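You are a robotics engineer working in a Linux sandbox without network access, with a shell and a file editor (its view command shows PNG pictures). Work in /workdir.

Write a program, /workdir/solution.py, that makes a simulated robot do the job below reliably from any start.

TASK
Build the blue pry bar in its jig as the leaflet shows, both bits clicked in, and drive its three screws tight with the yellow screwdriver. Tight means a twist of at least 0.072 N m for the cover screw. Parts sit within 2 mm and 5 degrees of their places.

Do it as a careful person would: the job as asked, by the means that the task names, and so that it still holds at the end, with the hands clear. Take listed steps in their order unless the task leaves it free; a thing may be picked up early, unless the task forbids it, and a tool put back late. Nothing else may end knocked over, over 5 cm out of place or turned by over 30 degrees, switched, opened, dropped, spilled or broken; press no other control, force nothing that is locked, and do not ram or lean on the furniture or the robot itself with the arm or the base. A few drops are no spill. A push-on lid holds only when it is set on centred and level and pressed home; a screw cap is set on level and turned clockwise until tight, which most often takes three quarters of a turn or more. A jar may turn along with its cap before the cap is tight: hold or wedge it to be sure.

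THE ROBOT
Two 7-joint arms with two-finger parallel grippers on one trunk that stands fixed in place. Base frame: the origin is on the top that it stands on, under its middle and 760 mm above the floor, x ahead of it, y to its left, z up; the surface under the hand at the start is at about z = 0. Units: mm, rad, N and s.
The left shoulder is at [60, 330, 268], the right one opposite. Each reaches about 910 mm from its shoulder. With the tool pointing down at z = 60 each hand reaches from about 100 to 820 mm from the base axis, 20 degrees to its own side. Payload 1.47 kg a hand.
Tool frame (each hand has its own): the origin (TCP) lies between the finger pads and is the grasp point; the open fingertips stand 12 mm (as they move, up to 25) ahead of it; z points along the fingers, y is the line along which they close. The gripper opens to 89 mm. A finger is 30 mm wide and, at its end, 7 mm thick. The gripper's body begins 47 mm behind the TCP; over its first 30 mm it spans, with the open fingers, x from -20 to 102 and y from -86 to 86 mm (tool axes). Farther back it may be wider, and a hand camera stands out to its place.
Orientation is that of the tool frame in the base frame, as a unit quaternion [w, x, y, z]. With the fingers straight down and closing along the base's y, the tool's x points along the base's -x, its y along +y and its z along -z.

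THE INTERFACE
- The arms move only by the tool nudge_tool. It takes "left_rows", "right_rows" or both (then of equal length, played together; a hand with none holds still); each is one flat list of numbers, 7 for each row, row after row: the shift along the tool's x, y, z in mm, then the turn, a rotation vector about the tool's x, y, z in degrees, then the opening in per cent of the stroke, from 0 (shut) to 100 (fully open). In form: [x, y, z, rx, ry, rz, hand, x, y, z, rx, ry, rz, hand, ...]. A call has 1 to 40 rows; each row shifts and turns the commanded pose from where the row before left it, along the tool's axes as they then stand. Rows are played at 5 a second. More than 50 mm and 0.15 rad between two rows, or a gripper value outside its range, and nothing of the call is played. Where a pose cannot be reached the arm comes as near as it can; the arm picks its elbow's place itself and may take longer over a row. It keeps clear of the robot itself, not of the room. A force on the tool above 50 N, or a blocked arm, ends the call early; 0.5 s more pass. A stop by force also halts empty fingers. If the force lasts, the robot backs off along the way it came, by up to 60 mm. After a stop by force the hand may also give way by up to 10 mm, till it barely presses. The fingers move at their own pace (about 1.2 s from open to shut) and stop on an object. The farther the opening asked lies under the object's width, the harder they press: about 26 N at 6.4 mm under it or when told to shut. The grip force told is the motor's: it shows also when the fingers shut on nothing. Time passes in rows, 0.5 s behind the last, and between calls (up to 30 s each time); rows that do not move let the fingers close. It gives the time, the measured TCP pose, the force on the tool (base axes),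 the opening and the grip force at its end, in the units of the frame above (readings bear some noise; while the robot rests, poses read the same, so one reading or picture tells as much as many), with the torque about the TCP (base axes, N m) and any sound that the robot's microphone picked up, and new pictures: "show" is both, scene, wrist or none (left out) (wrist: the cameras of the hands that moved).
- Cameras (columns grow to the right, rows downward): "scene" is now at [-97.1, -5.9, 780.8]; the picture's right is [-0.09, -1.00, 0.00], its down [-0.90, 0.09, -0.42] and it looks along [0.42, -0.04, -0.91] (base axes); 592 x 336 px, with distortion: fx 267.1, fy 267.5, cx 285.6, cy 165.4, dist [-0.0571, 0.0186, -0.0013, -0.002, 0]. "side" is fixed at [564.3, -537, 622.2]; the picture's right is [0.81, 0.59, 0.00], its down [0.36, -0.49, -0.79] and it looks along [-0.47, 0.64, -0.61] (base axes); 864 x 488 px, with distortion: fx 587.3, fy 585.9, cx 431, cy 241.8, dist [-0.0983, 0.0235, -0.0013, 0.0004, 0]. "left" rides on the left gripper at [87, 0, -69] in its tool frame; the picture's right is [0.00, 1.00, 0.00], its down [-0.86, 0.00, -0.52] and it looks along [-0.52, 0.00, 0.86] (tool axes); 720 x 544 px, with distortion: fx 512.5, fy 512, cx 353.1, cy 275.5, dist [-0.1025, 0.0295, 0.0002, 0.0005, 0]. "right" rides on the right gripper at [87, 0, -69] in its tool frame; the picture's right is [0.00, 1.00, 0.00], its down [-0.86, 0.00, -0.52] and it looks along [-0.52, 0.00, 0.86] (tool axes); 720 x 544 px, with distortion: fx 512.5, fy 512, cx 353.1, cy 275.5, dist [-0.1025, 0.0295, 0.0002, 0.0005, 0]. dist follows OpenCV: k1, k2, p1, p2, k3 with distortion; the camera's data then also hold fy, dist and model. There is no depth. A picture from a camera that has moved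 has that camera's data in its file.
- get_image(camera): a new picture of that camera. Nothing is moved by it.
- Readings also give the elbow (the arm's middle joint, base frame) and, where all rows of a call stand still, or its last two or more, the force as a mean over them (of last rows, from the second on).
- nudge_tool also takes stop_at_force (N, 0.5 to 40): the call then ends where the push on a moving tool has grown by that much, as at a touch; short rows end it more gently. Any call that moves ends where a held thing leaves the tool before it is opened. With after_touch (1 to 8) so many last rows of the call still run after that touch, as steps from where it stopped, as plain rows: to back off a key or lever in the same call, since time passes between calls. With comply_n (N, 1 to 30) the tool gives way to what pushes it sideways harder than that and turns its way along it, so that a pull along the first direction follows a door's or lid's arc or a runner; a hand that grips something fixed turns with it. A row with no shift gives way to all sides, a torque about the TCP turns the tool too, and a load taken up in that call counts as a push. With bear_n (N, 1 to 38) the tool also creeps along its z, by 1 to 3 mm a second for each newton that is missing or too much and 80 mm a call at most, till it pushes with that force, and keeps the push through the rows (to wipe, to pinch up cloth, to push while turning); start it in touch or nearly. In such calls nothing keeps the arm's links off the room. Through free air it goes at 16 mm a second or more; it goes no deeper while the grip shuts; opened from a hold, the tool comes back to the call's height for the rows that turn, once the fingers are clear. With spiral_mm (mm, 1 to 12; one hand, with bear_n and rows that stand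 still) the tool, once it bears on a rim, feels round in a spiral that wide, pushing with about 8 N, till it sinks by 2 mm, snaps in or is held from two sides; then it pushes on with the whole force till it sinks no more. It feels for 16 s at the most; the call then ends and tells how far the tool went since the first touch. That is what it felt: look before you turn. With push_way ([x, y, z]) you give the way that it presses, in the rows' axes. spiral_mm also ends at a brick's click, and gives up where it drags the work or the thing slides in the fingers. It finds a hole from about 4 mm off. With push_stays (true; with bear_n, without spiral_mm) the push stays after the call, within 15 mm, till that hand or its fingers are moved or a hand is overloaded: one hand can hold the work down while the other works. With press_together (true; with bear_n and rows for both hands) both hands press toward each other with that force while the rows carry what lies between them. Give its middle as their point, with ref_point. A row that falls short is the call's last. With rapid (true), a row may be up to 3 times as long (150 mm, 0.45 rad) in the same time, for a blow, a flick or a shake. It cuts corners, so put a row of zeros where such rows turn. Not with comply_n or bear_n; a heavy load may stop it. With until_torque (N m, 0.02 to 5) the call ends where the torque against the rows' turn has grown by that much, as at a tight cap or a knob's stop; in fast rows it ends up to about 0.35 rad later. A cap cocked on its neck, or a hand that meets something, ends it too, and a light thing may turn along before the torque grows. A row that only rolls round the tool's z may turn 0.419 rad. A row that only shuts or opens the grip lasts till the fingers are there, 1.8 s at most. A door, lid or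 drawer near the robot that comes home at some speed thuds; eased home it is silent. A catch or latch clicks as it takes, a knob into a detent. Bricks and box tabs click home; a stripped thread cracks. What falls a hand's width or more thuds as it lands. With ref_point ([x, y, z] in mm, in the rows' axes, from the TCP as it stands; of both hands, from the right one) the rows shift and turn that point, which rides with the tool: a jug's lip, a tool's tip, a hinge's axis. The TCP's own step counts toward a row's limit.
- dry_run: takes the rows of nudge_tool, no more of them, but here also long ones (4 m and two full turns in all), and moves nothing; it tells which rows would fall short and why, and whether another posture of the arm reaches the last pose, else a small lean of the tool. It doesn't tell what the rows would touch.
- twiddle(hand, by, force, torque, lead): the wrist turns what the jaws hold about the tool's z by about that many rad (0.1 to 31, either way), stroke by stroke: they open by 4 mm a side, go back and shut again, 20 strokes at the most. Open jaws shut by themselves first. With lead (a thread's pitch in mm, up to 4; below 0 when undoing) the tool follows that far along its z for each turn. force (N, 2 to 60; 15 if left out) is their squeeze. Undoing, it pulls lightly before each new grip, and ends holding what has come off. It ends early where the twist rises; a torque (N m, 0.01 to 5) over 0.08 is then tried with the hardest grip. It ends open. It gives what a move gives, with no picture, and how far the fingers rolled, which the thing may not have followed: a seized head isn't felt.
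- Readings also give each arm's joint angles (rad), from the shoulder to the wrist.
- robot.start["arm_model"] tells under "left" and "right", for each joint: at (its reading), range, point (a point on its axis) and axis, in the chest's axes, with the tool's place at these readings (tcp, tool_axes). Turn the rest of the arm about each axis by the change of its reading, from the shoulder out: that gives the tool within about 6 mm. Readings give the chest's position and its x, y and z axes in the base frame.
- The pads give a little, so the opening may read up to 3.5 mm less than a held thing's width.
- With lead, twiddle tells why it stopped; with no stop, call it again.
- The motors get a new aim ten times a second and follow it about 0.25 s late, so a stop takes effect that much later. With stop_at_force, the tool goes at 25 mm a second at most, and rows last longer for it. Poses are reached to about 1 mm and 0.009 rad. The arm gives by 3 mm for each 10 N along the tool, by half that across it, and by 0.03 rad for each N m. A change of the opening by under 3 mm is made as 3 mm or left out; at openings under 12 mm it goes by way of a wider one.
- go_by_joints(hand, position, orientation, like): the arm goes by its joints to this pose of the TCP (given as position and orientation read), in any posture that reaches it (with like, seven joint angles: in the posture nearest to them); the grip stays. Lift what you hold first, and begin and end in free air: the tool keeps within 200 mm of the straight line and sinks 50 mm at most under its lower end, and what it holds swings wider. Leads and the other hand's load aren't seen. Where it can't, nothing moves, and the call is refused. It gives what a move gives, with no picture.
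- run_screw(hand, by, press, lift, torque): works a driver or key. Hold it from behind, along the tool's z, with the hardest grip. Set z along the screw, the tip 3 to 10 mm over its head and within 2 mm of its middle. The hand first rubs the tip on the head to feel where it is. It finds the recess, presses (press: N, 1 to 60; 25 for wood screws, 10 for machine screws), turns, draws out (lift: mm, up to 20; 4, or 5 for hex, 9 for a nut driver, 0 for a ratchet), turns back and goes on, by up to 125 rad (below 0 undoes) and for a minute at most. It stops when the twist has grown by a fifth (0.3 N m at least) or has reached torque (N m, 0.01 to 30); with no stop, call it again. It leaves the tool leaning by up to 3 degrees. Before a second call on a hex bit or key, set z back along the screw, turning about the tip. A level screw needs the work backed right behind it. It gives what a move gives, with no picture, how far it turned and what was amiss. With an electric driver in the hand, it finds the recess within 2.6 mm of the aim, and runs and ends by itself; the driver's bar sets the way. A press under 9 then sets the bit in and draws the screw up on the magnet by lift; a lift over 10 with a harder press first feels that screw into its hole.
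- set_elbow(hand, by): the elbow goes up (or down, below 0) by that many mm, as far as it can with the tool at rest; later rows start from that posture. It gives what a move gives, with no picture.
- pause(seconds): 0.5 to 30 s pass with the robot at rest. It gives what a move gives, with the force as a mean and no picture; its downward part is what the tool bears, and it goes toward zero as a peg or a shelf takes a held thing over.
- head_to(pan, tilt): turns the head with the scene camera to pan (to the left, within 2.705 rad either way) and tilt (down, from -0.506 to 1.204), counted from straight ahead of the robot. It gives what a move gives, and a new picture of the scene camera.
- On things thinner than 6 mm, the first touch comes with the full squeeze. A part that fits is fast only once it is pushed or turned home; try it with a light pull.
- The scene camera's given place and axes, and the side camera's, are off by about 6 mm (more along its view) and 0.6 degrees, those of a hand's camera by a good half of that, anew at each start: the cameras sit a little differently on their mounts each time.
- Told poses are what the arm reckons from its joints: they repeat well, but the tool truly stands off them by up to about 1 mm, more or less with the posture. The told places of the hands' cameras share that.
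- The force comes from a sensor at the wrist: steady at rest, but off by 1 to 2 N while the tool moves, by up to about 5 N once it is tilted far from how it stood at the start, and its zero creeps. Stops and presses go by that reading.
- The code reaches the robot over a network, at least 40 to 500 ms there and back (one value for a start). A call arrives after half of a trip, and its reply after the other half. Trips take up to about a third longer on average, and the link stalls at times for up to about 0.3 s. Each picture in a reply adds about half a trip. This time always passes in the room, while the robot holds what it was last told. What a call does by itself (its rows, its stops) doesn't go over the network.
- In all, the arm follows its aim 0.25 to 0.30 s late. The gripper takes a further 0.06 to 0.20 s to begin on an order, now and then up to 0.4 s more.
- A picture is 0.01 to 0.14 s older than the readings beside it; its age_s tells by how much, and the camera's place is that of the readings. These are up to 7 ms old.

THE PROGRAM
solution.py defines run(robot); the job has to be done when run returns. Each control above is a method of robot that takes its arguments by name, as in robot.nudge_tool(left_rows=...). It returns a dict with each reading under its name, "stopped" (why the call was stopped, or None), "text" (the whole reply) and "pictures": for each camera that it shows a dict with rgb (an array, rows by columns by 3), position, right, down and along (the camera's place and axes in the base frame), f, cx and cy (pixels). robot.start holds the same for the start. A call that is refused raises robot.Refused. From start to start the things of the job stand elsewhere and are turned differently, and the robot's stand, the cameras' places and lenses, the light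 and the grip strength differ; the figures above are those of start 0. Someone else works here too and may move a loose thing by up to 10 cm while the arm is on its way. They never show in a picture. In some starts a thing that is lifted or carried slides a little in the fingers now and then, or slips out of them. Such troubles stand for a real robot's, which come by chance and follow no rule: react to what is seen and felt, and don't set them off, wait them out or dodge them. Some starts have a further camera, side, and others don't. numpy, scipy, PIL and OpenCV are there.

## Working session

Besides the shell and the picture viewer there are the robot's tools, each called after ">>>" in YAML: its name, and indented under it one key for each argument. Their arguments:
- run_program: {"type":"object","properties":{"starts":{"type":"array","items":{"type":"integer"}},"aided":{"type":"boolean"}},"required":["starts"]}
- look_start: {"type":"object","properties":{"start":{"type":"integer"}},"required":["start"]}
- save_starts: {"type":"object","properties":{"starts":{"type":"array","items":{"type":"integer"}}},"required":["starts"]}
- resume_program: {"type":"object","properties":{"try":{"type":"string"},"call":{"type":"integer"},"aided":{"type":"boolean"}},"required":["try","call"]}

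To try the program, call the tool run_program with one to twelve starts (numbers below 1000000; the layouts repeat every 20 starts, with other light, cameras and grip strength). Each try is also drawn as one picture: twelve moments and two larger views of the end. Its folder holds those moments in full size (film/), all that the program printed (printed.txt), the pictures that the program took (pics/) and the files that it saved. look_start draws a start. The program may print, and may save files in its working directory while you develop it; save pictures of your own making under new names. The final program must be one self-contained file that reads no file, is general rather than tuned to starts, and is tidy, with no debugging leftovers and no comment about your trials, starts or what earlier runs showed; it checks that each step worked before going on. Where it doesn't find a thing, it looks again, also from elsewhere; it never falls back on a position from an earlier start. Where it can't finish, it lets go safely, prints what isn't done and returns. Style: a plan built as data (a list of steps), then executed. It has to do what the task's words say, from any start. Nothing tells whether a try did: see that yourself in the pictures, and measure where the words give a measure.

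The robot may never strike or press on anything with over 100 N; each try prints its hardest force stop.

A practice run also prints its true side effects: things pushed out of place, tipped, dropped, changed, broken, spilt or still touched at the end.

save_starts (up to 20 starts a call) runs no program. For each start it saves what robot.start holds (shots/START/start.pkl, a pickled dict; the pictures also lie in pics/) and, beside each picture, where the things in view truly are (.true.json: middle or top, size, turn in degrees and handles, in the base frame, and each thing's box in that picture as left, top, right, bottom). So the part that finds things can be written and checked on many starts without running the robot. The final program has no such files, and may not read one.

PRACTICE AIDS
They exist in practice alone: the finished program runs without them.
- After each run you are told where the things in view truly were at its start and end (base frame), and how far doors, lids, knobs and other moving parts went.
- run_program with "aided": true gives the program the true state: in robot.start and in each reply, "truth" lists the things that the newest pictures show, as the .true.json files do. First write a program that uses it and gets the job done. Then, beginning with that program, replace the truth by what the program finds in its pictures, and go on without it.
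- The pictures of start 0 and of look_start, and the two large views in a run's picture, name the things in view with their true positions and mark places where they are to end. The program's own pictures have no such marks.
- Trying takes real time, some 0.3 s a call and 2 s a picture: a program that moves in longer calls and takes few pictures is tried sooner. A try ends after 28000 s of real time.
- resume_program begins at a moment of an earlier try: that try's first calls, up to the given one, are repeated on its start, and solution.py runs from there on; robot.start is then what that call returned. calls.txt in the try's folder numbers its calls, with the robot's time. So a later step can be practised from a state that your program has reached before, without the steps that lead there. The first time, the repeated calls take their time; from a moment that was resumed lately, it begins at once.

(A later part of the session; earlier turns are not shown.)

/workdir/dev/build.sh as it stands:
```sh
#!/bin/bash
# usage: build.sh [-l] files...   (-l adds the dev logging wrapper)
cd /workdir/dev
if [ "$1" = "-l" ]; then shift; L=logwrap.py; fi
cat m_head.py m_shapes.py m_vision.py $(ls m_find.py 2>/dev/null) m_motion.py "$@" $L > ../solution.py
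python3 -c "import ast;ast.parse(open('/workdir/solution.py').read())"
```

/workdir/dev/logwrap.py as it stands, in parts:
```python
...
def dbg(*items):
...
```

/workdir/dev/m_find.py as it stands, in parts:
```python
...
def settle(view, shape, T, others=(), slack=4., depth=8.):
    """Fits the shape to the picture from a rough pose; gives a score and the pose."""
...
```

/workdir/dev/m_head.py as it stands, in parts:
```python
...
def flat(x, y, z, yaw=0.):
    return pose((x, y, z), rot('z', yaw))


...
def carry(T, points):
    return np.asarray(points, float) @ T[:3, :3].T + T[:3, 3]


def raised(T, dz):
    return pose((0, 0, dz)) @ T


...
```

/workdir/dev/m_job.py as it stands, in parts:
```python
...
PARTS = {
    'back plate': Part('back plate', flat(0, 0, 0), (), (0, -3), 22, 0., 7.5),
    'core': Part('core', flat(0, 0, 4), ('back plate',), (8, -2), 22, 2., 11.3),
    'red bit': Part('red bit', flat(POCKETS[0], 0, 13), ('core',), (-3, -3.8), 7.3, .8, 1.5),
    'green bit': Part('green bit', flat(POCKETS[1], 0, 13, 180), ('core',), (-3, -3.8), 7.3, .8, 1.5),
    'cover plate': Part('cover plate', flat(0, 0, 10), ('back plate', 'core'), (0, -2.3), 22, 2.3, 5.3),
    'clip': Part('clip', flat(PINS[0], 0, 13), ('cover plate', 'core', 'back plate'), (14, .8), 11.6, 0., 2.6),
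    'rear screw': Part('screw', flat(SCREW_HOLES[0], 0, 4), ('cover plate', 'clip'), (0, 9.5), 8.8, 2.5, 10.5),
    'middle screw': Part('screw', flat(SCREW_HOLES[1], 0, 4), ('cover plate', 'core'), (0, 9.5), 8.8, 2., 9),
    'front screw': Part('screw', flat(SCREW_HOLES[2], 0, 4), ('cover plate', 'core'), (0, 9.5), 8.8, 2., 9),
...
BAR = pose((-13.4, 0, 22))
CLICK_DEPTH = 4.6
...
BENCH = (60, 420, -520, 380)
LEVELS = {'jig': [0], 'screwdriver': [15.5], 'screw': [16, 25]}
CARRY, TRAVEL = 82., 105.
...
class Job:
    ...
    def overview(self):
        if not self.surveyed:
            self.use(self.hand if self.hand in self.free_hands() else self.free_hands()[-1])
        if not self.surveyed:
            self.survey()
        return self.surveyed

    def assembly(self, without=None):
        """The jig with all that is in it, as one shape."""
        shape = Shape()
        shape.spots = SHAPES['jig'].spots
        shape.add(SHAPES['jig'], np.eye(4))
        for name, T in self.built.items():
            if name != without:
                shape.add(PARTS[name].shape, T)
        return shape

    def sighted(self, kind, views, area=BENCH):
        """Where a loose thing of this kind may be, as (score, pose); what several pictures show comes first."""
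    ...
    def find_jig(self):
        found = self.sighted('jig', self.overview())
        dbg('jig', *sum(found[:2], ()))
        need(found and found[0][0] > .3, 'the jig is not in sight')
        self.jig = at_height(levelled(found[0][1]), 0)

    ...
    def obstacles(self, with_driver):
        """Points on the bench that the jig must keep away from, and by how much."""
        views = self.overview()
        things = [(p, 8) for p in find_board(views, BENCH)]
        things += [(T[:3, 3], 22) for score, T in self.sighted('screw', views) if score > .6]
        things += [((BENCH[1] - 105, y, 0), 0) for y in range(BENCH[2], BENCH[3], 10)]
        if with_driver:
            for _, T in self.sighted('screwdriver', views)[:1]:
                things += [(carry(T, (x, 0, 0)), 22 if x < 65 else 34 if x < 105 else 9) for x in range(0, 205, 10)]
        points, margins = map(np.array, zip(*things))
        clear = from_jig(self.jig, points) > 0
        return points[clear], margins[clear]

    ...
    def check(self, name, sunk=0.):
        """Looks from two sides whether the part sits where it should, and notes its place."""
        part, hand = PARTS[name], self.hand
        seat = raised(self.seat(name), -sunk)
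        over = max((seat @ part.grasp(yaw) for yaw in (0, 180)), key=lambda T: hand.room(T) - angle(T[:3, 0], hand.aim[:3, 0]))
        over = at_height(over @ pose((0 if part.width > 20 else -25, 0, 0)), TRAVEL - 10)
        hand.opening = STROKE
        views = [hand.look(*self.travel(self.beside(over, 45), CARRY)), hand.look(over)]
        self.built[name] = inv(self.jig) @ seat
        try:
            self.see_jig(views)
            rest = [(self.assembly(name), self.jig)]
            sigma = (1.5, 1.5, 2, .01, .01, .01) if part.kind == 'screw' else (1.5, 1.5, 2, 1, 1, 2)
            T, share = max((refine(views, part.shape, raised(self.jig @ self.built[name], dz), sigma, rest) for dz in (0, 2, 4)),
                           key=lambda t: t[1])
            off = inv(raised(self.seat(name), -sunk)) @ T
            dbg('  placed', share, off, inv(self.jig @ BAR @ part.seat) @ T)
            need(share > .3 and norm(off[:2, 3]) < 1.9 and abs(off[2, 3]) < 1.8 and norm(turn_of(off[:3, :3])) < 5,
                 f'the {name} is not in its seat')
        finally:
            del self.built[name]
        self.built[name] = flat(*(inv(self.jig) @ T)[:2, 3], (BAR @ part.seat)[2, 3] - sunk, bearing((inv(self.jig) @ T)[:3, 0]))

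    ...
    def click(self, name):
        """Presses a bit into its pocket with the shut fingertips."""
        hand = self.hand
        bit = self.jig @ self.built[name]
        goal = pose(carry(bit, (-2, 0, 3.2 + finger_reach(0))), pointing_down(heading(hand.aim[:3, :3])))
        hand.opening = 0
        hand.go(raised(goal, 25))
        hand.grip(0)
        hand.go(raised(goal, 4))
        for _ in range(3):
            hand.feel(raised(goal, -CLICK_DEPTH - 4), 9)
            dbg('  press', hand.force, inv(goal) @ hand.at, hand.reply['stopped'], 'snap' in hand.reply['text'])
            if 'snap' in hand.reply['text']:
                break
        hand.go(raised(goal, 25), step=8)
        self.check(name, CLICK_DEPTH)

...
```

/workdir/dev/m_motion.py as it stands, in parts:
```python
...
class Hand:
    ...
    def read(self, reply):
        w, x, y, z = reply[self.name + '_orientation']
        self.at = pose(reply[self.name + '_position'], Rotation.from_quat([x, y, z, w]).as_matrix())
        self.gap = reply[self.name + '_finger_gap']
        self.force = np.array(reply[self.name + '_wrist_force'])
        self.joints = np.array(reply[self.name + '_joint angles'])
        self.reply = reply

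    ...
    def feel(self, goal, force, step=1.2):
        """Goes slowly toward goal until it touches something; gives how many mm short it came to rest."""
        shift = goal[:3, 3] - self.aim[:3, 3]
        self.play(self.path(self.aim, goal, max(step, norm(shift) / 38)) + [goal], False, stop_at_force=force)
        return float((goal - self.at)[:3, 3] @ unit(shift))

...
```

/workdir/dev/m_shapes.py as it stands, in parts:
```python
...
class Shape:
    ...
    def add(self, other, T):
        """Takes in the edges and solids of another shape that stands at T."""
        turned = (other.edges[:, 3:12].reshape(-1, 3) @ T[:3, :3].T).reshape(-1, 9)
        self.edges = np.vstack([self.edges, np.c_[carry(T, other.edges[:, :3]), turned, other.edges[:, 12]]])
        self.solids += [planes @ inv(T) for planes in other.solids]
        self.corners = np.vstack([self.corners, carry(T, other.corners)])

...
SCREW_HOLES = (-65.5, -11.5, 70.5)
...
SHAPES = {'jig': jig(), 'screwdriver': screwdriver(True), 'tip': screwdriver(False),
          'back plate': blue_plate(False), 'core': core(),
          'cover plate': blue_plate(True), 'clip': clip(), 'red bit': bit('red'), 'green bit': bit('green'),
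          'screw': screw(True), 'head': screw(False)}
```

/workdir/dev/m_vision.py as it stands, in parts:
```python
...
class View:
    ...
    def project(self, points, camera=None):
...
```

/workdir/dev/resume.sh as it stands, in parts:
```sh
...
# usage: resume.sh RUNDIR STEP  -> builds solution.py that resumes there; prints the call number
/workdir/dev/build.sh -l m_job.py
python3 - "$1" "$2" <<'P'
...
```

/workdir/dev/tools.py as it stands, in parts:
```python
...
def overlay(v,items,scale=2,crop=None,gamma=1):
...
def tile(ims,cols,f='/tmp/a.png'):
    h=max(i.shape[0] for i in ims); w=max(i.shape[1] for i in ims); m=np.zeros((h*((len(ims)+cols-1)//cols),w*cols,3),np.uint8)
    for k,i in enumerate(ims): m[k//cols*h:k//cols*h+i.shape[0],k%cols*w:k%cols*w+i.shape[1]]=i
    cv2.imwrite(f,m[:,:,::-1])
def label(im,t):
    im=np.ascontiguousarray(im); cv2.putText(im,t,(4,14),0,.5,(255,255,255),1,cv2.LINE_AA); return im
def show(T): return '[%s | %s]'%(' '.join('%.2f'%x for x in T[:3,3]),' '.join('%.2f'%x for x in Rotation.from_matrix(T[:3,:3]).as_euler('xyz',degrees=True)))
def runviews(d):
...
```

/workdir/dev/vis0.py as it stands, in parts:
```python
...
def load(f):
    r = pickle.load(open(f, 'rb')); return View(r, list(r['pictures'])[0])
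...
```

```bash
cd /workdir; cat runs/016_start13/dbg.txt
```

```text
#0 == step 0 find_jig cpu 1
#8 calibrated right 0.73 [1.9 5.2 2.6|-0.0 -0.0 0.0]
#8 jig 1.37 [232.5 -152.5 0.2|-0.9 -0.3 -89.9] 0.31 [247.0 -153.5 -0.5|0.0 -0.3 -98.5]
#8 == step 1 make_room cpu 3
#8 == step 2 ('back plate',) cpu 3
#8 back plate survey 1.42 [236.8 116.0 16.4|-0.1 -0.2 -84.8] 0.85 [236.3 120.6 16.6|0.1 -0.0 95.2] 0.51 [320.2 117.4 17.2|-0.0 0.8 95.1] 0.23 [234.3 -488.9 0.5|0.0 -0.1 -3.2]
#8   hand right -84.76 29.72
#9   first 0.73 [238.8 117.2 16.5|0.1 -0.7 -84.8] 0.44 [238.6 112.7 14.7|0.2 -0.7 94.8]
#10   second 0.61 [238.2 117.7 14.8|-0.1 0.1 -85.0]
#13   gripped 1.36 22.00 [-0.3, -0.3, 0.6]
#16   held 0.67 [0.3 -0.1 -0.6|-0.0 -0.0 -0.0] 22.00
#16   jig 0.62 [235.4 -150.0 0.2|0.0 -0.0 -90.2]
#17   hover off [0.0 -0.1 -0.4|0.1 -0.3 0.2]
#18   short 5.42 [-0.1, 0.1, -0.9] stopped in row 8 (right hand): the force on the tool changed by as much as was asked; the commanded pose now lies on the row's line, as far along as the tool got [0.0 0.2 -4.9|0.1 -0.3 0.2]
#19   held 0.82 [-0.1 -0.0 -0.3|-0.0 0.1 -0.0] 22.00
#19   jig 0.59 [235.2 -150.1 -0.0|-0.0 -0.1 -90.1]
#20   hover off [0.1 0.1 0.0|-0.0 -0.2 0.2]
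#21   short 0.85 [-0.4, 0.1, 1.0] None [-0.2 -0.1 -0.4|-0.0 -0.0 0.2]
#25   jig 0.77 [235.3 -149.7 -0.9|0.0 0.0 -90.4]
#25   placed 0.89 [-0.2 0.1 0.1|0.2 0.0 -0.1] [-0.2 0.1 0.1|0.2 0.0 -0.1]
#25 == step 3 ('core',) cpu 9
#25 core survey 1.06 [277.9 127.8 17.3|-0.0 -0.2 -84.7] 0.20 [416.1 53.5 1.9|0.0 0.0 77.2] 0.10 [402.3 39.5 13.7|-0.0 -0.1 31.6] 0.10 [424.6 -185.2 -1.5|-0.0 -0.0 95.8]
#25   hand right -84.73 38.39
#26   first 0.85 [279.6 128.8 16.4|0.5 -0.5 -84.8] 0.12 [207.2 128.9 31.8|0.1 0.1 -94.7]
#27   second 0.81 [279.3 129.5 15.3|0.4 -0.0 -84.9]
#30   gripped 0.55 22.00 [-0.1, -0.2, 0.0]
#33   held 0.76 [-0.3 -0.1 0.1|-0.0 0.1 -0.2] 22.00
#33   jig 0.65 [235.3 -150.2 0.2|-0.0 -0.1 -90.2]
#34   hover off [-0.1 0.2 -0.7|0.1 0.1 0.1]
#35   short -0.10 [0.1, 0.0, -1.9] None [0.1 -0.1 -1.4|0.1 0.1 0.1]
#39   jig 0.69 [235.6 -150.6 -0.7|-0.0 0.0 -90.2]
#39   placed 0.80 [-0.0 0.0 -0.2|0.3 0.1 -0.0] [-0.2 0.1 -0.2|0.3 0.1 -0.1]
#39 == step 4 ('red bit',) cpu 15
#39 red bit survey 1.09 [193.6 127.2 18.0|0.0 0.0 -83.3] 0.49 [410.4 45.3 6.0|-0.0 0.1 -111.2] 0.44 [416.8 91.4 18.1|-0.0 -0.0 -101.0] 0.44 [410.8 95.1 34.1|0.1 0.1 72.1]
#39   hand right 96.74 46.22
#40   first 0.59 [194.1 128.5 17.8|0.0 -0.0 -86.0] 0.23 [194.7 132.3 22.0|-0.0 -0.0 93.8]
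#41   second 0.71 [194.6 129.4 19.8|0.1 -0.0 -85.6]
#44   gripped 0.74 7.20 [0.2, -0.1, -0.2]
#47   held 0.53 [0.0 -0.0 0.0|0.0 0.0 -0.0] 7.20
#47   jig 0.63 [234.8 -150.1 0.3|-0.1 0.0 -90.4]
#48   hover off [0.5 -0.1 0.4|-0.0 0.2 -0.1]
#49   short 0.36 [0.2, 0.2, -0.3] None [0.1 -0.1 -0.7|-0.0 0.2 -0.1]
#53   jig 0.52 [235.1 -150.0 -0.3|-0.2 0.1 -90.1]
#53   placed 0.61 [-0.8 0.4 1.7|-0.1 -0.1 -0.8] [-0.9 0.5 1.7|-0.1 -0.1 -0.9]
#53 == step 5 ('red bit',) cpu 21
#57 HEARD heard: snap
#57   press [-0.1, -0.7, 1.5] [0.5 0.2 5.0|-0.1 0.1 0.2] stopped in row 12 (right hand): the force on the tool changed by as much as was asked; the commanded pose now lies on the row's line, as far along as the tool got True
#60   jig 0.66 [235.1 -150.2 0.3|-0.2 0.2 -90.2]
#60   placed 0.56 [-0.6 0.1 -0.2|0.0 -0.0 -0.0] [-0.8 0.2 -4.8|0.0 -0.0 -0.1]
#60 == step 6 ('green bit',) cpu 21
#60 green bit survey 1.08 [194.8 94.8 6.0|-0.1 0.0 99.6] 0.91 [195.1 95.4 5.6|-0.0 -0.0 -75.7] 0.31 [289.4 90.0 18.0|0.0 0.0 105.5] 0.30 [409.9 -200.9 6.0|0.0 0.1 160.1]
#60   hand right 99.59 39.90
#61   first 0.64 [197.4 98.4 20.3|0.0 -0.0 94.4] 0.33 [197.6 96.5 17.9|-0.1 -0.0 -87.6]
#62   second 0.79 [197.5 98.5 20.0|0.0 -0.0 95.4]
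#65   gripped 1.42 7.20 [0.1, 0.1, -0.1]
#68   held 0.45 [-1.1 -0.3 0.0|-0.0 0.0 -0.0] 7.20
#68   jig 0.72 [235.1 -150.6 0.0|-0.1 0.0 -90.2]
#69   hover off [0.1 0.1 0.3|-0.1 0.2 0.1]
#70   short 0.31 [0.2, 0.1, -0.1] None [0.4 0.1 -0.6|-0.2 0.3 0.1]
#74   jig 0.56 [234.8 -150.4 -0.4|-0.1 0.2 -90.1]
#74   placed 0.40 [0.4 -0.3 0.4|0.1 -0.0 -0.3] [0.6 -0.3 0.4|0.1 -0.0 -0.4]
#74 == step 7 ('green bit',) cpu 27
#78   press [0.1, 0.0, 0.3] [0.4 0.8 2.9|0.1 0.1 0.1] stopped in row 10 (right hand): the force on the tool changed by as much as was asked; the commanded pose now lies on the row's line, as far along as the tool got False
#79   press [-0.2, 0.1, 0.8] [0.5 0.9 3.0|0.1 0.1 0.1] stopped in row 4 (right hand): the force on the tool changed by as much as was asked; the commanded pose now lies on the row's line, as far along as the tool got False
#80   press [-0.2, -0.8, 1.1] [0.5 0.9 3.0|0.1 0.1 0.1] stopped in row 4 (right hand): the force on the tool changed by as much as was asked; the commanded pose now lies on the row's line, as far along as the tool got False
#83   jig 0.61 [236.9 -149.6 0.8|-0.0 0.1 -90.1]
#83   placed 0.55 [0.3 -0.3 0.0|0.0 -0.0 0.1] [0.5 -0.3 -4.6|0.0 -0.0 0.0]
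#83 == step 8 ('cover plate',) cpu 28
#83 cover plate survey 1.35 [320.4 123.8 16.3|-0.1 0.0 -84.8] 0.47 [322.7 70.7 25.5|0.1 0.2 95.3] 0.22 [246.0 -491.0 5.8|0.0 -0.0 -2.6] 0.21 [270.9 -492.5 5.7|-0.2 0.1 177.5]
#83   hand right -84.78 46.12
#84   first 0.88 [321.8 125.4 14.5|0.0 0.0 -85.0] 0.53 [325.9 75.8 13.7|0.2 -0.3 94.9]
#85   second 0.84 [322.0 125.3 15.4|0.2 -0.0 -85.0]
#88   gripped 0.68 22.00 [-0.3, -0.3, 0.0]
#91   held 0.72 [-0.3 -0.1 -0.0|0.0 -0.1 -0.1] 22.00
#91   jig 0.53 [235.5 -150.6 0.2|-0.0 -0.0 -90.3]
#92   hover off [0.1 -0.4 -0.6|-0.1 0.0 0.2]
#93   short 0.23 [-0.2, 0.2, -0.4] None [-0.0 -0.2 -2.0|-0.1 0.0 0.2]
#97   jig 0.59 [235.7 -150.5 0.3|-0.1 -0.1 -90.2]
#97   placed 0.80 [0.0 0.2 -0.4|0.3 0.1 -0.2] [-0.2 0.3 -0.4|0.3 0.1 -0.3]
#97 == step 9 ('clip',) cpu 35
#97 clip survey 0.93 [188.2 189.2 17.6|-0.0 -0.2 -84.6] 0.79 [187.8 176.6 6.4|0.1 -0.2 93.7] 0.32 [336.3 -120.4 18.0|-0.0 0.0 -171.8] 0.27 [332.1 -109.3 6.1|0.0 0.0 -142.3]
#97   hand right -84.58 15.60
#98   first 0.58 [190.1 190.2 16.8|-0.1 -0.3 -84.5] 0.27 [187.7 178.3 6.8|0.1 0.1 93.7]
#99   second 0.58 [190.0 190.6 16.3|-0.1 -0.3 -84.8]
#102   gripped -0.35 11.20 [0.2, 0.1, 0.0]
#105   held 0.68 [-0.3 0.3 -0.0|-0.0 -0.1 0.1] 11.20
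#105   jig 0.70 [235.3 -150.8 -0.1|-0.0 -0.0 -90.2]
#106   hover off [-0.1 0.3 0.4|0.1 0.0 -0.1]
#107   short 0.75 [-0.1, -0.3, 0.1] stopped in row 7 (right hand): the force on the tool changed by as much as was asked; the commanded pose now lies on the row's line, as far along as the tool got [-0.8 0.1 -0.2|-0.0 -0.0 -0.1]
#111   jig 0.62 [235.7 -150.5 0.1|0.0 -0.0 -90.2]
#111   placed 0.64 [-0.0 -0.0 0.1|-0.0 0.0 0.1] [-0.2 0.3 0.1|-0.0 0.0 -0.1]
#111 == step 10 ('rear screw',) cpu 43
#111 rear screw survey 1.24 [203.7 6.2 9.0|0.0 0.0 0.0] 0.89 [201.9 35.6 9.0|0.0 0.0 0.0] 0.78 [199.2 62.3 9.0|0.0 0.0 0.0] 0.40 [348.5 -415.0 0.0|0.0 0.0 0.0]
#111   hand right 0.00 43.88
#112   first 1.00 [199.7 36.3 0.0|0.0 0.0 0.0] 1.00 [202.8 6.3 0.0|0.0 0.0 0.0]
#113   second 0.70 [205.9 8.7 10.4|-0.0 0.0 -0.0]
#116   gripped 1.04 9.20 [0.0, -0.8, 0.0]
#119   held 0.65 [0.4 -0.3 -0.0|-0.0 -0.0 0.0] 9.20
#119   jig 0.67 [235.1 -150.5 0.3|0.0 -0.0 -90.2]
#120   hover off [-0.2 -0.5 0.1|0.1 0.0 0.1]
#121   short 0.95 [0.0, -0.2, -0.2] None [-0.7 0.1 -2.9|-0.0 -0.0 0.1]
#125   jig 0.46 [234.2 -150.6 0.3|0.0 -0.0 -90.4]
#125   placed 0.67 [0.2 -0.2 2.6|0.0 -0.0 -0.0] [-0.0 0.3 2.6|0.0 -0.0 -0.2]
#125 TROUBLE the rear screw is not in its seat
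#131 jig 0.24 [355.6 -61.6 -14.1|-0.6 -0.2 -107.9] 0.22 [277.2 -67.3 6.1|0.1 -0.4 -45.2]
#131 TROUBLE the jig is not in sight
#137 jig 0.30 [336.0 -115.6 -7.2|0.5 0.1 -98.7] 0.25 [343.8 -34.9 7.5|-0.0 -0.1 -110.2]
#137 TROUBLE the jig is not in sight
```

```bash
cd /workdir; cat >> dev/tools.py <<'E'
def crop_at(v,p,half=(110,80),scale=3,items=(),gamma=1):
    im=overlay(v,list(items),scale,None,gamma); u=(v.project(np.array(p,float))+.5)*scale
    return label(cv2.getRectSubPix(im,(half[0]*2*scale,half[1]*2*scale),(float(u[0]),float(u[1]))),'#%d'%v.n)
def byn(d): return {v.n:v for v in runviews('/workdir/runs/'+d)}
E
python3 - <<'E'
exec(open('/workdir/dev/tools.py').read())
V=byn('016_start13'); print(list(V))
J=flat(235.3,-150.3,0,-90.2)@BAR
ims=[crop_at(V[n],carry(J,(25,0,10)),(130,100),2) for n in (73,74,82,83)]+[crop_at(V[n],carry(J,(-65,0,14)),(86,66),3) for n in (124,125)]
tile(ims,3)
E
```

```text
[6, 7, 8, 9, 10, 16, 19, 24, 25, 26, 27, 33, 38, 39, 40, 41, 47, 52, 53, 59, 60, 61, 62, 68, 73, 74, 82, 83, 84, 85, 91, 96, 97, 98, 99, 105, 110, 111, 112, 113, 119, 124, 125, 129, 130, 131, 135, 136, 137]
```

View /tmp/a.png

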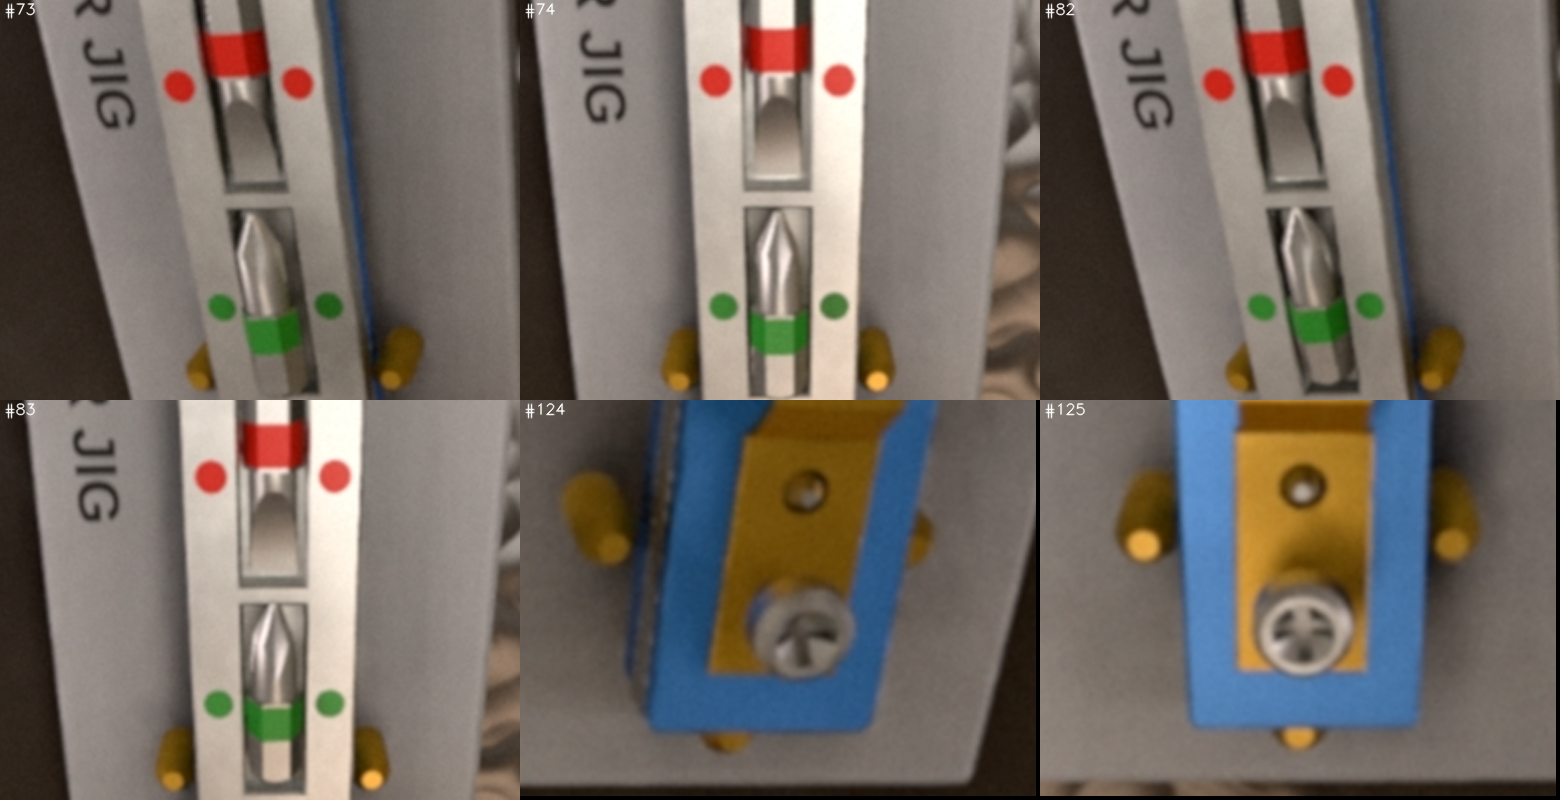

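```bash
cd /workdir/dev; python3 - <<'E'
s=open('m_job.py').read()
s=s.replace("""        shape.spots = SHAPES['jig'].spots
        shape.add(SHAPES['jig'], np.eye(4))
        for name, T in self.built.items():
            if name != without:
                shape.add(PARTS[name].shape, T)
""","""        shape.spots = SHAPES['jig'].spots
        shape.add(SHAPES['jig'], np.eye(4))
        for name, T in self.built.items():
            if name != without:
                shape.add(PARTS[name].shape, T)
            if name in ('core', 'cover plate'):
                shape.spots = [(colour, carry(T, spots)) for colour, spots in SHAPES[name].spots] + shape.spots[-1:]
""")
s=s.replace("""        found = self.sighted('jig', self.overview())
""","""        views = self.overview()
        found = self.sighted('jig', views)
        if self.jig is not None:
            found = sorted(found + [settle(view, self.assembly(), self.jig) for view in views], key=lambda f: -f[0])
""")
s=s.replace("LEVELS = {'jig': [0], ","LEVELS = {'jig': [0], ")
s=s.replace("""        for _ in range(3):
            hand.feel(raised(goal, -CLICK_DEPTH - 4), 9)""","""        for force in (15, 22, 30):
            hand.feel(raised(goal, -CLICK_DEPTH - 2 - .4 * force), force)""")
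for n in range(3): s=s.replace("flat(SCREW_HOLES[%d], 0, 4)"%n,"flat(SCREW_HOLES[%d], 0, 5)"%n)
s=s.replace("(0, 9.5), 8.8, 2.5, 10.5)","(0, 9.5), 8.8, 1.5, 9.5)").replace("(0, 9.5), 8.8, 2., 9)","(0, 9.5), 8.8, 1., 8)")
s=s.replace("abs(off[2, 3]) < 1.8 and","abs(off[2, 3]) < (3.5 if part.width < 10 else 1.8) and")
open('m_job.py','w').write(s)
E
./build.sh -l m_job.py; cd ..; python3 - <<'E'
exec(open('/workdir/dev/tools.py').read())
class R: 
    start=pickle.load(open('/workdir/shots/0/start.pkl','rb'))
V=byn('016_start13'); job=Job(R); vars(job).update(V[131].reply['state']['job'])
job.surveyed=[V[n] for n in (129,130,131)]
for s,T in job.sighted('jig',job.surveyed): print(s,show(T))
E
```

```text
1.5731981176667653 [233.25 -152.64 1.51 | 0.14 -0.54 -89.68]
0.5721719671422962 [233.22 -173.86 -0.58 | 0.96 0.28 90.27]
0.4946118025986427 [232.59 -127.49 0.65 | 0.62 0.03 90.10]
0.4302584472918936 [232.40 -134.04 -8.66 | -1.15 -0.77 -89.60]
0.3835652625421956 [232.27 -103.62 -3.61 | -0.52 -0.12 -89.88]
```

>>> run_program:
  starts: [13,0]

```text
start 13: the program ran to its end; ended at 537 s after 209 calls; force stops 0; side effects: none; picture: runs/017_start13/film.png
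truly, at the start (base frame, mm): pry bar jig middle [235.0, -150.0, 15.0], turned -90.0 degrees; pry bar back plate middle [238.0, 118.0, 24.0], turned -85.0 degrees; pry bar core middle [280.0, 116.0, 19.0], turned -85.0 degrees; pry bar cover plate middle [321.0, 126.0, 17.0], turned -85.0 degrees; pocket clip middle [190.0, 183.0, 19.0], turned -85.0 degrees; red banded bit middle [195.0, 129.0, 19.0], turned -85.0 degrees; green banded bit middle [197.0, 98.0, 19.0], turned -85.0 degrees; cover screw middle [200.0, 65.0, 18.0], turned -85.0 degrees; cover screw middle [203.0, 37.0, 18.0], turned -85.0 degrees; cover screw middle [206.0, 9.0, 18.0], turned -85.0 degrees; pry bar leaflet middle [475.0, -50.0, 133.0], turned -90.0 degrees; steel parts dish middle [360.0, 355.0, 21.0], turned -90.0 degrees; parts board middle [259.0, 114.0, 11.0], turned -85.0 degrees; cross screwdriver middle [327.0, -213.0, 15.0], turned -91.0 degrees; wallet middle [660.0, 120.0, 9.0], turned -83.0 degrees; vernier calliper middle [219.0, 402.0, 3.0], turned -90.0 degrees
truly, at the end (base frame, mm): pry bar jig middle [235.0, -150.0, 15.0], turned -90.0 degrees; pry bar back plate middle [235.0, -137.0, 30.0], turned -90.0 degrees; pry bar core middle [235.0, -151.0, 29.0], turned -90.0 degrees; pry bar cover plate middle [235.0, -137.0, 33.0], turned -90.0 degrees; pocket clip middle [236.0, -91.0, 38.0], turned -87.0 degrees; red banded bit middle [235.0, -147.0, 30.0], turned -90.0 degrees; green banded bit middle [235.0, -177.0, 30.0], turned -90.0 degrees; cover screw middle [235.0, -126.0, 34.0], turned -177.0 degrees; cover screw middle [235.0, -72.0, 35.0], turned -83.0 degrees; cover screw middle [213.0, -16.0, 8.0], turned -168.0 degrees; pry bar leaflet middle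 [503.0, -49.0, 133.0], turned -94.0 degrees; parts board middle [259.0, 114.0, 11.0], turned -85.0 degrees; wallet middle [662.0, 120.0, 9.0], turned -84.0 degrees; steel parts dish middle [360.0, 355.0, 21.0], turned -90.0 degrees; polishing cloth middle [630.0, 381.0, 1.0], its own corners [[524.0, 481.0, 1.0], [527.0, 287.0, 1.0], [724.0, 287.0, 2.0], [722.0, 482.0, 2.0]], 100% lying open; cross screwdriver middle [327.0, -213.0, 15.0], turned -91.0 degrees
truly, parts that move: calliper slide slides from 0 (shut) to 100 (open) mm: -0 at the start, -0 to -0 on the way, -0 at the end
Stopped because the front screw is not where it was. Not done: set the front screw in its hole; drive the rear screw tight; drive the middle screw tight; drive the front screw tight; slide the jig back; put the screwdriver back; take the hands clear.

start 0: the program ran to its end; ended at 426 s after 156 calls; force stops 0; side effects: pb driver is still touched; picture: runs/017_start0/film.png
truly, at the start (base frame, mm): pry bar jig middle [195.0, -109.0, 15.0], turned -118.0 degrees; pry bar back plate middle [249.0, 180.0, 24.0], turned 92.0 degrees; pry bar core middle [290.0, 176.0, 19.0], turned -88.0 degrees; pry bar cover plate middle [332.0, 183.0, 17.0], turned -88.0 degrees; pocket clip middle [204.0, 247.0, 19.0], turned -88.0 degrees; red banded bit middle [206.0, 193.0, 19.0], turned -88.0 degrees; green banded bit middle [207.0, 162.0, 19.0], turned -88.0 degrees; cover screw middle [201.0, 29.0, 8.0], turned -154.0 degrees; cover screw middle [209.0, 101.0, 18.0], turned -88.0 degrees; cover screw middle [210.0, 73.0, 18.0], turned -88.0 degrees; pry bar leaflet middle [475.0, 0.0, 133.0], turned -90.0 degrees; steel parts dish middle [360.0, 405.0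, 21.0], turned -90.0 degrees; cross screwdriver middle [321.0, -167.0, 15.0], turned -97.0 degrees; kitchen scale tare button middle [392.0, 570.0, 19.0], slid to -0.0 (shut 0.0, open 2.0); tip-end screw middle [491.0, 588.0, 25.0], turned -88.0 degrees; vernier calliper middle [219.0, 452.0, 3.0], turned -90.0 degrees
truly, at the end (base frame, mm): pry bar jig middle [195.0, -109.0, 15.0], turned -118.0 degrees; pry bar back plate middle [201.0, -97.0, 30.0], turned -118.0 degrees; pry bar core middle [195.0, -109.0, 29.0], turned -118.0 degrees; pry bar cover plate middle [201.0, -97.0, 33.0], turned -118.0 degrees; pocket clip middle [204.0, 247.0, 19.0], turned -88.0 degrees; red banded bit middle [197.0, -106.0, 30.0], turned -118.0 degrees; green banded bit middle [183.0, -131.0, 32.0], turned -118.0 degrees; cover screw middle [201.0, 29.0, 8.0], turned -154.0 degrees; cover screw middle [209.0, 101.0, 18.0], turned -88.0 degrees; cover screw middle [210.0, 73.0, 18.0], turned -88.0 degrees; cross screwdriver middle [292.0, -731.0, 330.0], turned -27.0 degrees; cross screwdriver middle [304.0, -385.0, 11.0], turned 3.0 degrees; pry bar leaflet middle [481.0, -4.0, 133.0], turned -88.0 degrees; size eight star bit middle [472.0, -382.0, 23.0], turned 0.0 degrees; flat screwdriver middle [309.0, -435.0, 11.0], turned -2.0 degrees; threadlocker cap middle [585.0, -330.0, 67.0], turned -80.0 degrees
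truly, parts that move: kitchen scale tare button slides from 0 (shut) to 2 (open) mm: -0 at the start, -0 to -0 on the way, -0 at the end; calliper slide slides from 0 (shut) to 100 (open) mm: -0 at the start, -0 to -0 on the way, -0 at the end
Stopped because the left hand stopped short: out of reach. Not done: set the clip on the rear pin; set the rear screw in its hole; set the middle screw in its hole; set the front screw in its hole; drive the rear screw tight; drive the middle screw tight; drive the front screw tight; slide the jig back; put the screwdriver back; take the hands clear.
```

```bash
cd /workdir; cat > dev/short.sh <<'E'
#!/bin/bash
# usage: short.sh RUN [from-pattern]
sed -e 's/stopped in row \([0-9]*\) ([a-z]* hand): the force on the tool changed by as much as was asked; the commanded pose now lies on the row.s line, as far along as the tool got/STOP\1/' -e 's/-0\.0\b/0/g' -e 's/\b0\.0\b/0/g' /workdir/runs/$1/dbg.txt | sed -n "/${2:-.}/,\$p" | cut -c1-${3:-170}
E
chmod +x dev/short.sh; dev/short.sh 017_start13 'step 10'; grep -h 'press\|HEARD' runs/017_start13/dbg.txt | cut -c1-70; echo; dev/short.sh 017_start0 'step 4'
```

```text
#109 == step 10 ('rear screw',) cpu 40
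#109 rear screw survey 1.31 [204.5 7.2 9.0|0 0 0] 1.20 [199.0 63.0 9.0|0 0 0] 0.81 [201.7 35.2 9.0|0 0 0] 0.39 [349.2 -414.1 0|0 0 0]
#109   hand right 0.00 43.12
#110   first 1.00 [199.6 36.0 0|0 0 0] 1.00 [202.7 5.8 0|0 0 0]
#111   second 0.74 [206.5 8.9 11.4|0 0 0]
#114   gripped 0.52 8.80 [0.2, 0, 0.1]
#116 TROUBLE the right hand stopped short: stopped in row 5 (right hand): the held thing left the tool; the commanded pose is now the measured one
#122 jig 1.39 [233.4 -151.3 2.6|-0.1 0.2 -90.0] 0.81 [233.4 -151.4 2.4|-0.1 0.2 -90.0]
#122 rear screw survey 1.34 [212.8 -18.8 0|0 0 0] 1.04 [198.8 63.3 9.0|0 0 0] 0.95 [202.7 33.3 9.0|0 0 0] 0.39 [349.4 -415.0 0|0 0 0]
#122   hand right 90.00 43.66
#123   first 0.86 [215.0 -12.9 0|0 0 0] 0.23 [256.0 -78.6 0|0 0 0]
#124   second 0.42 [213.1 -14.8 -5.7|0 0 90.0]
#126 TROUBLE a finger met something at the rear screw
#132 jig 1.17 [232.3 -152.6 0.1|-0.8 0.1 -89.9] 0.83 [232.3 -152.6 0.1|-0.8 0.1 -89.9]
#132 rear screw survey 1.38 [202.0 34.4 9.0|0 0 0] 0.79 [212.6 -17.9 0|0 0 0] 0.73 [198.5 62.1 9.0|0 0 0] 0.48 [414.1 96.4 9.0|0 0 0]
#132   hand right -90.00 18.57
#133   first 1.00 [201.2 40.2 0|0 0 0] 0.95 [198.7 69.9 0|0 0 0]
#134   second 0.60 [203.5 36.9 10.2|0 0 -90.0]
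#137   gripped 0.38 9.20 [-0.7, -0.2, 0.1]
#140   held 0.66 [-0.5 -0.3 0|0 0 0] 9.20
#140   jig 0.52 [234.8 -150.5 -0.2|0 0 -90.4]
#141   hover off [0 -0.3 0.1|0.1 0.2 0]
#142   short 1.15 [-0.1, -0.4, -0.3] None [-0.8 0.4 -2.2|0.1 0.2 0]
#146   jig 0.56 [234.9 -150.1 -1.1|0 0.1 -90.3]
#146   placed 0.60 [0.2 -0.1 1.4|0 0 0] [0.2 0.1 1.4|0 0 -0.1]
#146 == step 11 ('middle screw',) cpu 59
#146 middle screw survey 0.79 [212.6 -17.9 0|0 0 0] 0.73 [198.5 62.1 9.0|0 0 0] 0.48 [414.1 96.4 9.0|0 0 0] 0.45 [159.6 -40.9 0|0 0 0]
#146   hand right 90.00 56.46
#147   first 0.86 [215.1 -13.2 0|0 0 0] 0.22 [255.9 -77.7 0|0 0 0]
#148   second 0.48 [213.2 -15.7 -7.1|0 0 90.0]
#150 TROUBLE a finger met something at the middle screw
#156 jig 1.47 [233.5 -152.4 1.5|-0.7 0.2 -90.1] 0.76 [233.5 -152.4 1.3|-0.8 0.1 -90.1]
#156 middle screw survey 1.21 [214.0 -20.8 0|0 0 0] 0.77 [200.1 62.1 9.0|0 0 0] 0.40 [418.2 378.8 0|0 0 0] 0.33 [414.9 144.3 9.0|0 0 0]
#156   hand right 0.00 56.83
#157   first 0.91 [197.7 62.0 0|0 0 0]
#158   second 0.62 [201.3 64.5 11.3|0 0 0]
#161   gripped 0.37 8.80 [0, -0.9, 0.3]
#164   held 0.52 [1.0 -0.4 0|0 0 0] 8.80
#164   jig 0.49 [234.9 -150.2 0.3|0.1 0 -90.2]
#165   hover off [-0.1 0.2 -0.5|0.1 0 0.2]
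#166   short 8.40 [0, -0.5, 0.2] STOP4 [-0.7 0.3 -8.9|0.1 0 0.2]
#167   held 0.52 [-0.5 -0.1 0|0.1 0 0] 8.80
#167   jig 0.50 [235.3 -150.2 0.2|0.1 0 -90.2]
#168   hover off [-0.3 0.2 -0.2|0.1 0 0.2]
#169   short 5.92 [0.1, -0.4, 0.5] STOP6 [-0.6 -0.1 -6.4|0.1 0 0.2]
#170   held 0.53 [0.5 0 0|0 0 0] 8.80
#170   jig 0.57 [235.4 -150.0 0|0.1 0 -90.2]
#171   hover off [-0.1 0.4 -0.4|0.1 0 0.2]
#172   short 5.89 [0.1, -0.2, 0.5] STOP6 [-0.7 0 -6.4|0.1 0 0.2]
#173   held 0.52 [-0.5 -0.1 0|0 0 0] 8.80
#173   jig 0.55 [235.5 -149.7 0.2|0.1 0 -90.2]
#174   hover off [-0.1 -0.1 0.1|0.2 0 0.1]
#175   short 8.52 [0, -0.2, 0.3] STOP4 [-0.9 -0.4 -9.0|0.2 0 0.1]
#176   held 0.50 [0.2 0 0|0 0 0] 8.80
#176   jig 0.53 [235.4 -150.0 0.2|0.1 0 -90.2]
#177   hover off [-0.2 0 -0.2|0.2 -0.1 0.2]
#178   short 8.50 [-0.1, -0.4, 0.3] STOP4 [-0.6 0 -9.0|0.2 -0.1 0.2]
#179   held 0.53 [0.4 0 0|0 0 0] 8.80
#179   jig 0.60 [235.4 -150.2 0.7|0 0 -90.2]
#180   hover off [-0.3 -0.2 0.1|-0.2 0 0.1]
#181   short 8.07 [0.1, -0.3, 0] STOP4 [-0.8 0.1 -8.6|-0.2 0 0.1]
#182   held 0.56 [-0.3 0 0|0 0 0] 8.80
#182   jig 0.59 [235.3 -150.3 0.1|0.1 0 -90.2]
#183   hover off [0.2 0 -0.2|-0.3 -0.1 0.2]
#184   short 0.76 [-0.4, -0.6, 1.3] STOP10 [-0.8 0.3 -1.3|-0.3 -0.1 0.2]
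#188   jig 0.62 [235.6 -150.3 -0.3|0 0 -90.1]
#188   placed 0.67 [0.3 0.1 0.4|0 0 0] [0.5 0.2 0.4|0 0 -0.1]
#188 == step 12 ('front screw',) cpu 72
#188 front screw survey 1.21 [214.0 -20.8 0|0 0 0] 0.40 [418.2 378.8 0|0 0 0] 0.33 [414.9 144.3 9.0|0 0 0] 0.31 [418.2 128.0 0|0 0 0]
#188   hand right -90.00 24.39
#189   first 0.64 [216.3 -19.4 0|0 0 0] 0.27 [271.2 -53.3 0|0 0 0]
#190   second 0.40 [213.7 -15.4 -11.9|0 0 90.0]
#192 TROUBLE a finger met something at the front screw
#198 jig 1.49 [232.9 -151.7 1.3|-1.3 -0.4 -89.9] 0.81 [232.9 -151.7 1.4|-1.2 -0.3 -89.9]
#198 front screw survey 1.33 [212.7 -19.8 0|0 0 0] 0.47 [61.3 -519.6 0|0 0 0] 0.31 [159.1 -43.7 0|0 0 0] 0.30 [353.9 -151.4 0|0 0 0]
#198   hand right 90.00 21.57
#199   first 0.86 [215.1 -12.9 0|0 0 0] 0.25 [255.9 -79.6 0|0 0 0]
#200   second 0.44 [213.2 -14.9 -5.5|0 0 -90.0]
#202 TROUBLE a finger met something at the front screw
#208 jig 1.47 [232.8 -151.9 3.4|-1.4 0.1 -89.9] 0.82 [232.4 -152.5 -0.6|-1.9 0.1 -89.9]
#208 front screw survey 1.38 [212.4 -19.8 0|0 0 0] 0.37 [418.6 69.9 0|0 0 0] 0.37 [418.6 -109.8 0|0 0 0] 0.34 [418.6 2.8 0|0 0 0]
#208   hand right -180.00 21.38
#209   first 0.55 [417.9 126.7 0|0 0 0] 0.42 [374.7 13.1 0|0 0 0]
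#209 TROUBLE the front screw is not where it was
#54 HEARD heard: snap
#54   press [-0.4, -0.8, 2.5] [-0.3 0.8 5.3|0.1 -0.1 -0.0] stopped in 
#75 HEARD heard: snap
#75   press [-0.6, -0.6, 2.8] [0.2 0.4 4.9|0.1 -0.2 -0.1] stopped in r

#63 == step 4 ('red bit',) cpu 24
#63 red bit survey 0.95 [205.8 196.4 33.8|0 0 -88.1] 0.54 [404.2 99.5 34.2|0 0.1 -110.3] 0.49 [407.1 100.2 34.0|0 0 -72.5] 0.48 [418.1 -131.2 33.8|0 -0.1 91.9]
#67   hand right 91.86 17.70
#68   first 0.73 [205.7 192.9 18.6|0 -0.1 -88.3] 0.30 [203.9 189.5 5.9|0 -0.1 112.5]
#69   second 0.81 [206.0 193.5 19.8|-0.1 -0.1 -88.3]
#72   gripped 1.04 6.60 [-0.2, -0.3, -0.2]
#75   held 0.62 [0.2 0.1 0|0 0 0] 6.60
#75   jig 0.67 [195.2 -109.0 0.2|0.1 -0.1 -118.3]
#76   hover off [-0.5 -0.2 -0.2|0.2 0.3 -0.2]
#77   short -0.16 [1.3, -0.4, -0.1] None [-0.2 0 -0.1|0 0.3 -0.2]
#81   jig 0.73 [195.3 -108.7 0.4|0.2 -0.1 -118.3]
#81   placed 0.80 [0.4 0 -0.4|-0.1 0 -0.1] [0.6 -0.3 -0.4|-0.1 0 -0.5]
#81 == step 5 ('red bit',) cpu 29
#85 HEARD heard: snap
#85   press [-0.6, -1.3, 2.8] [0.4 -0.1 5.6|0.3 0 0.1] STOP15 True
#88   jig 0.74 [195.2 -108.6 0|0.1 -0.1 -118.4]
#88   placed 0.74 [-0.4 0 0.1|0 0 0] [-0.2 -0.3 -4.5|0 0 -0.3]
#88 == step 6 ('green bit',) cpu 30
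#88 green bit survey 0.76 [207.2 164.8 17.9|0 0 92.0] 0.50 [285.1 128.2 18.0|0 0 85.8] 0.49 [282.8 122.4 18.1|0 0 -106.9] 0.44 [207.5 153.7 33.9|0 0 -87.0]
#88   hand right 91.99 39.05
#89   first 0.78 [207.1 162.5 20.5|0 0.1 92.1] 0.45 [207.7 161.5 20.6|0 0 -94.0]
#90   second 0.79 [206.9 162.0 19.6|0.1 0.1 92.1]
#93   gripped -0.12 7.00 [0.2, -0.3, -0.2]
#96   held 0.54 [-0.5 0 0|0 0 0] 7.00
#96   jig 0.74 [195.2 -108.6 0.1|0.1 -0.1 -118.4]
#97   hover off [0.2 -0.1 -0.2|0 0.2 0.1]
#98   short 0.66 [0, -0.7, 0.1] STOP5 [0.5 0 -1.0|0 0.2 0.1]
#102   jig 0.63 [195.1 -108.9 -0.2|-0.1 -0.2 -118.2]
#102   placed 0.60 [1.2 -0.2 -0.1|0.2 0 0.8] [1.0 0.2 -0.1|0.2 0 0.4]
#102 == step 7 ('green bit',) cpu 35
#106   press [-0.7, -0.7, 1.1] [0.6 0 3.8|-0.2 0.1 -0.1] STOP11 False
#107   press [-1.0, -1.3, 2.1] [1.3 0.1 3.6|-0.2 0.3 -0.1] STOP8 False
#108   press [-1.5, -1.9, 3.0] [1.1 0.2 3.7|-0.2 0.1 -0.1] STOP10 False
#111   jig 0.69 [195.3 -108.9 -0.1|-0.1 -0.2 -118.3]
#111   placed 0.38 [0.4 -0.5 0.4|0 0 0.1] [0.2 0 -4.2|0 0 -0.2]
#111 == step 8 ('cover plate',) cpu 36
#111 cover plate survey 1.43 [332.1 185.9 14.7|-0.1 0 -88.0] 0.58 [324.2 170.6 42.1|-0.1 0.3 -87.9] 0.54 [338.7 143.8 6.0|-0.1 0 92.5] 0.51 [331.1 127.7 29.0|0.1 0 91.9]
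#111   hand right 92.00 81.51
#112   first 0.97 [332.2 182.8 15.8|0 0 -88.0] 0.43 [333.8 132.1 15.1|0.2 0.2 92.0]
#113   second 0.92 [332.0 182.4 15.1|-0.1 -0.4 -88.0]
#116   gripped -0.12 21.80 [0.1, -0.3, -0.5]
#119   held 0.68 [-0.1 0 -0.1|0 0 -0.2] 21.80
#119   jig 0.54 [195.0 -109.0 0.2|0 0 -118.3]
#120   hover off [0.7 0.1 1.2|0.1 0.1 0]
#121   short -0.12 [0.5, -0.1, -0.2] STOP7 [0.1 0.4 -1.7|0.1 0.1 0]
#125   jig 0.75 [195.1 -109.1 -0.1|-0.1 -0.2 -118.3]
#125   placed 0.89 [0.1 0 -0.7|0.2 -0.2 0] [0.4 -0.3 -0.7|0.2 -0.2 -0.2]
#125 == step 9 ('clip',) cpu 42
#125 clip survey 1.39 [203.2 258.3 17.3|0 -0.1 -87.7] 0.65 [203.6 245.1 6.5|0 -0.1 92.2] 0.26 [343.3 -88.1 17.9|0 0 -85.3] 0.25 [339.2 -137.8 6.0|0 0.1 -112.6]
#125 shift None
#125 driver 0.99 [336.0 -62.5 15.6|0 -0.1 -98.5] 0.45 [348.4 -69.0 2.8|0 0 -104.5]
#130   first 0.63 [333.7 -63.1 16.3|0 0.3 -96.9]
#131   second 0.59 [334.2 -63.4 17.5|0 1.9 -97.3]
#135   gripped -0.38 29.60 [-0.4, 0.4, 0.4]
#137   driver 0.56 [-83.5 -0.7 14.1|-180.0 -2.1 0.2]
#143   taken 33.10 [2.2, -0.6, -0.7]
#147 shift None
#147 TROUBLE there is no room to work at the jig
#154 TROUBLE the left hand stopped short: out of reach
#156 TROUBLE the left hand stopped short: out of reach
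```

```bash
cd /workdir; grep -A3 '^#11[3-7] ' runs/017_start13/replies.txt | cut -c1-220 | head -30; python3 - <<'E'
exec(open('/workdir/dev/tools.py').read())
V=byn('017_start13')
ims=[crop_at(V[n],p,(65,50),4,it) for n,p,it in ((111,(206,9,24),[(SHAPES['head'],flat(206.5,8.9,11.4))]),(123,(213,-16,8),[]),(124,(213,-16,8),[]))]
V=byn('017_start0'); G=flat(206.9,162,19.6,92.1)
ims+=[crop_at(V[n],G[:3,3],(65,65),4,[(SHAPES['green bit'],G)]) for n in (89,90)]
v=V[96]; H=v.tool@V[101].reply['state']['hands']['right']['held']
ims+=[crop_at(v,H[:3,3],(65,65),4,[(SHAPES['green bit'],H)])]
tile(ims,3)
E
```

```text
#113 nudge_tool {'right_rows': '15 rows, last [0.0, 0.0, 0.0, -0.0, 0.0, -0.0, 21.1]', 'stop_at_force': 4}
time_s: 273.7
left_position: [289.8, 729.9, 330.0]
left_orientation: [0.001, 0.867, 0.498, -0.002]
--
#114 nudge_tool {'right_rows': '2 rows, last [0.0, 0.0, 0.0, 0.0, 0.0, 0.0, 0.0]'}
time_s: 275.2
left_position: [289.8, 729.9, 330.0]
left_orientation: [0.001, 0.867, 0.498, -0.002]
--
#115 nudge_tool {'right_rows': '4 rows, last [0.0, 0.0, 0.0, 0.0, 0.0, 0.0, 0.0]'}
time_s: 276.7
left_position: [289.8, 729.9, 330.0]
left_orientation: [0.001, 0.867, 0.498, -0.002]
--
#116 nudge_tool {'right_rows': '15 rows, last [0.0, 0.0, 0.0, 0.0, 0.0, 0.0, 0.0]'}
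time_s: 278.2
left_position: [289.8, 729.9, 330.0]
left_orientation: [0.001, 0.867, 0.498, -0.002]
--
#117 nudge_tool {'right_rows': '2 rows, last [0.0, 0.0, 0.0, 0.0, 0.0, 0.0, 9.0]'}
time_s: 279.5
left_position: [289.8, 729.9, 330.0]
left_orientation: [0.001, 0.867, 0.498, -0.002]
```

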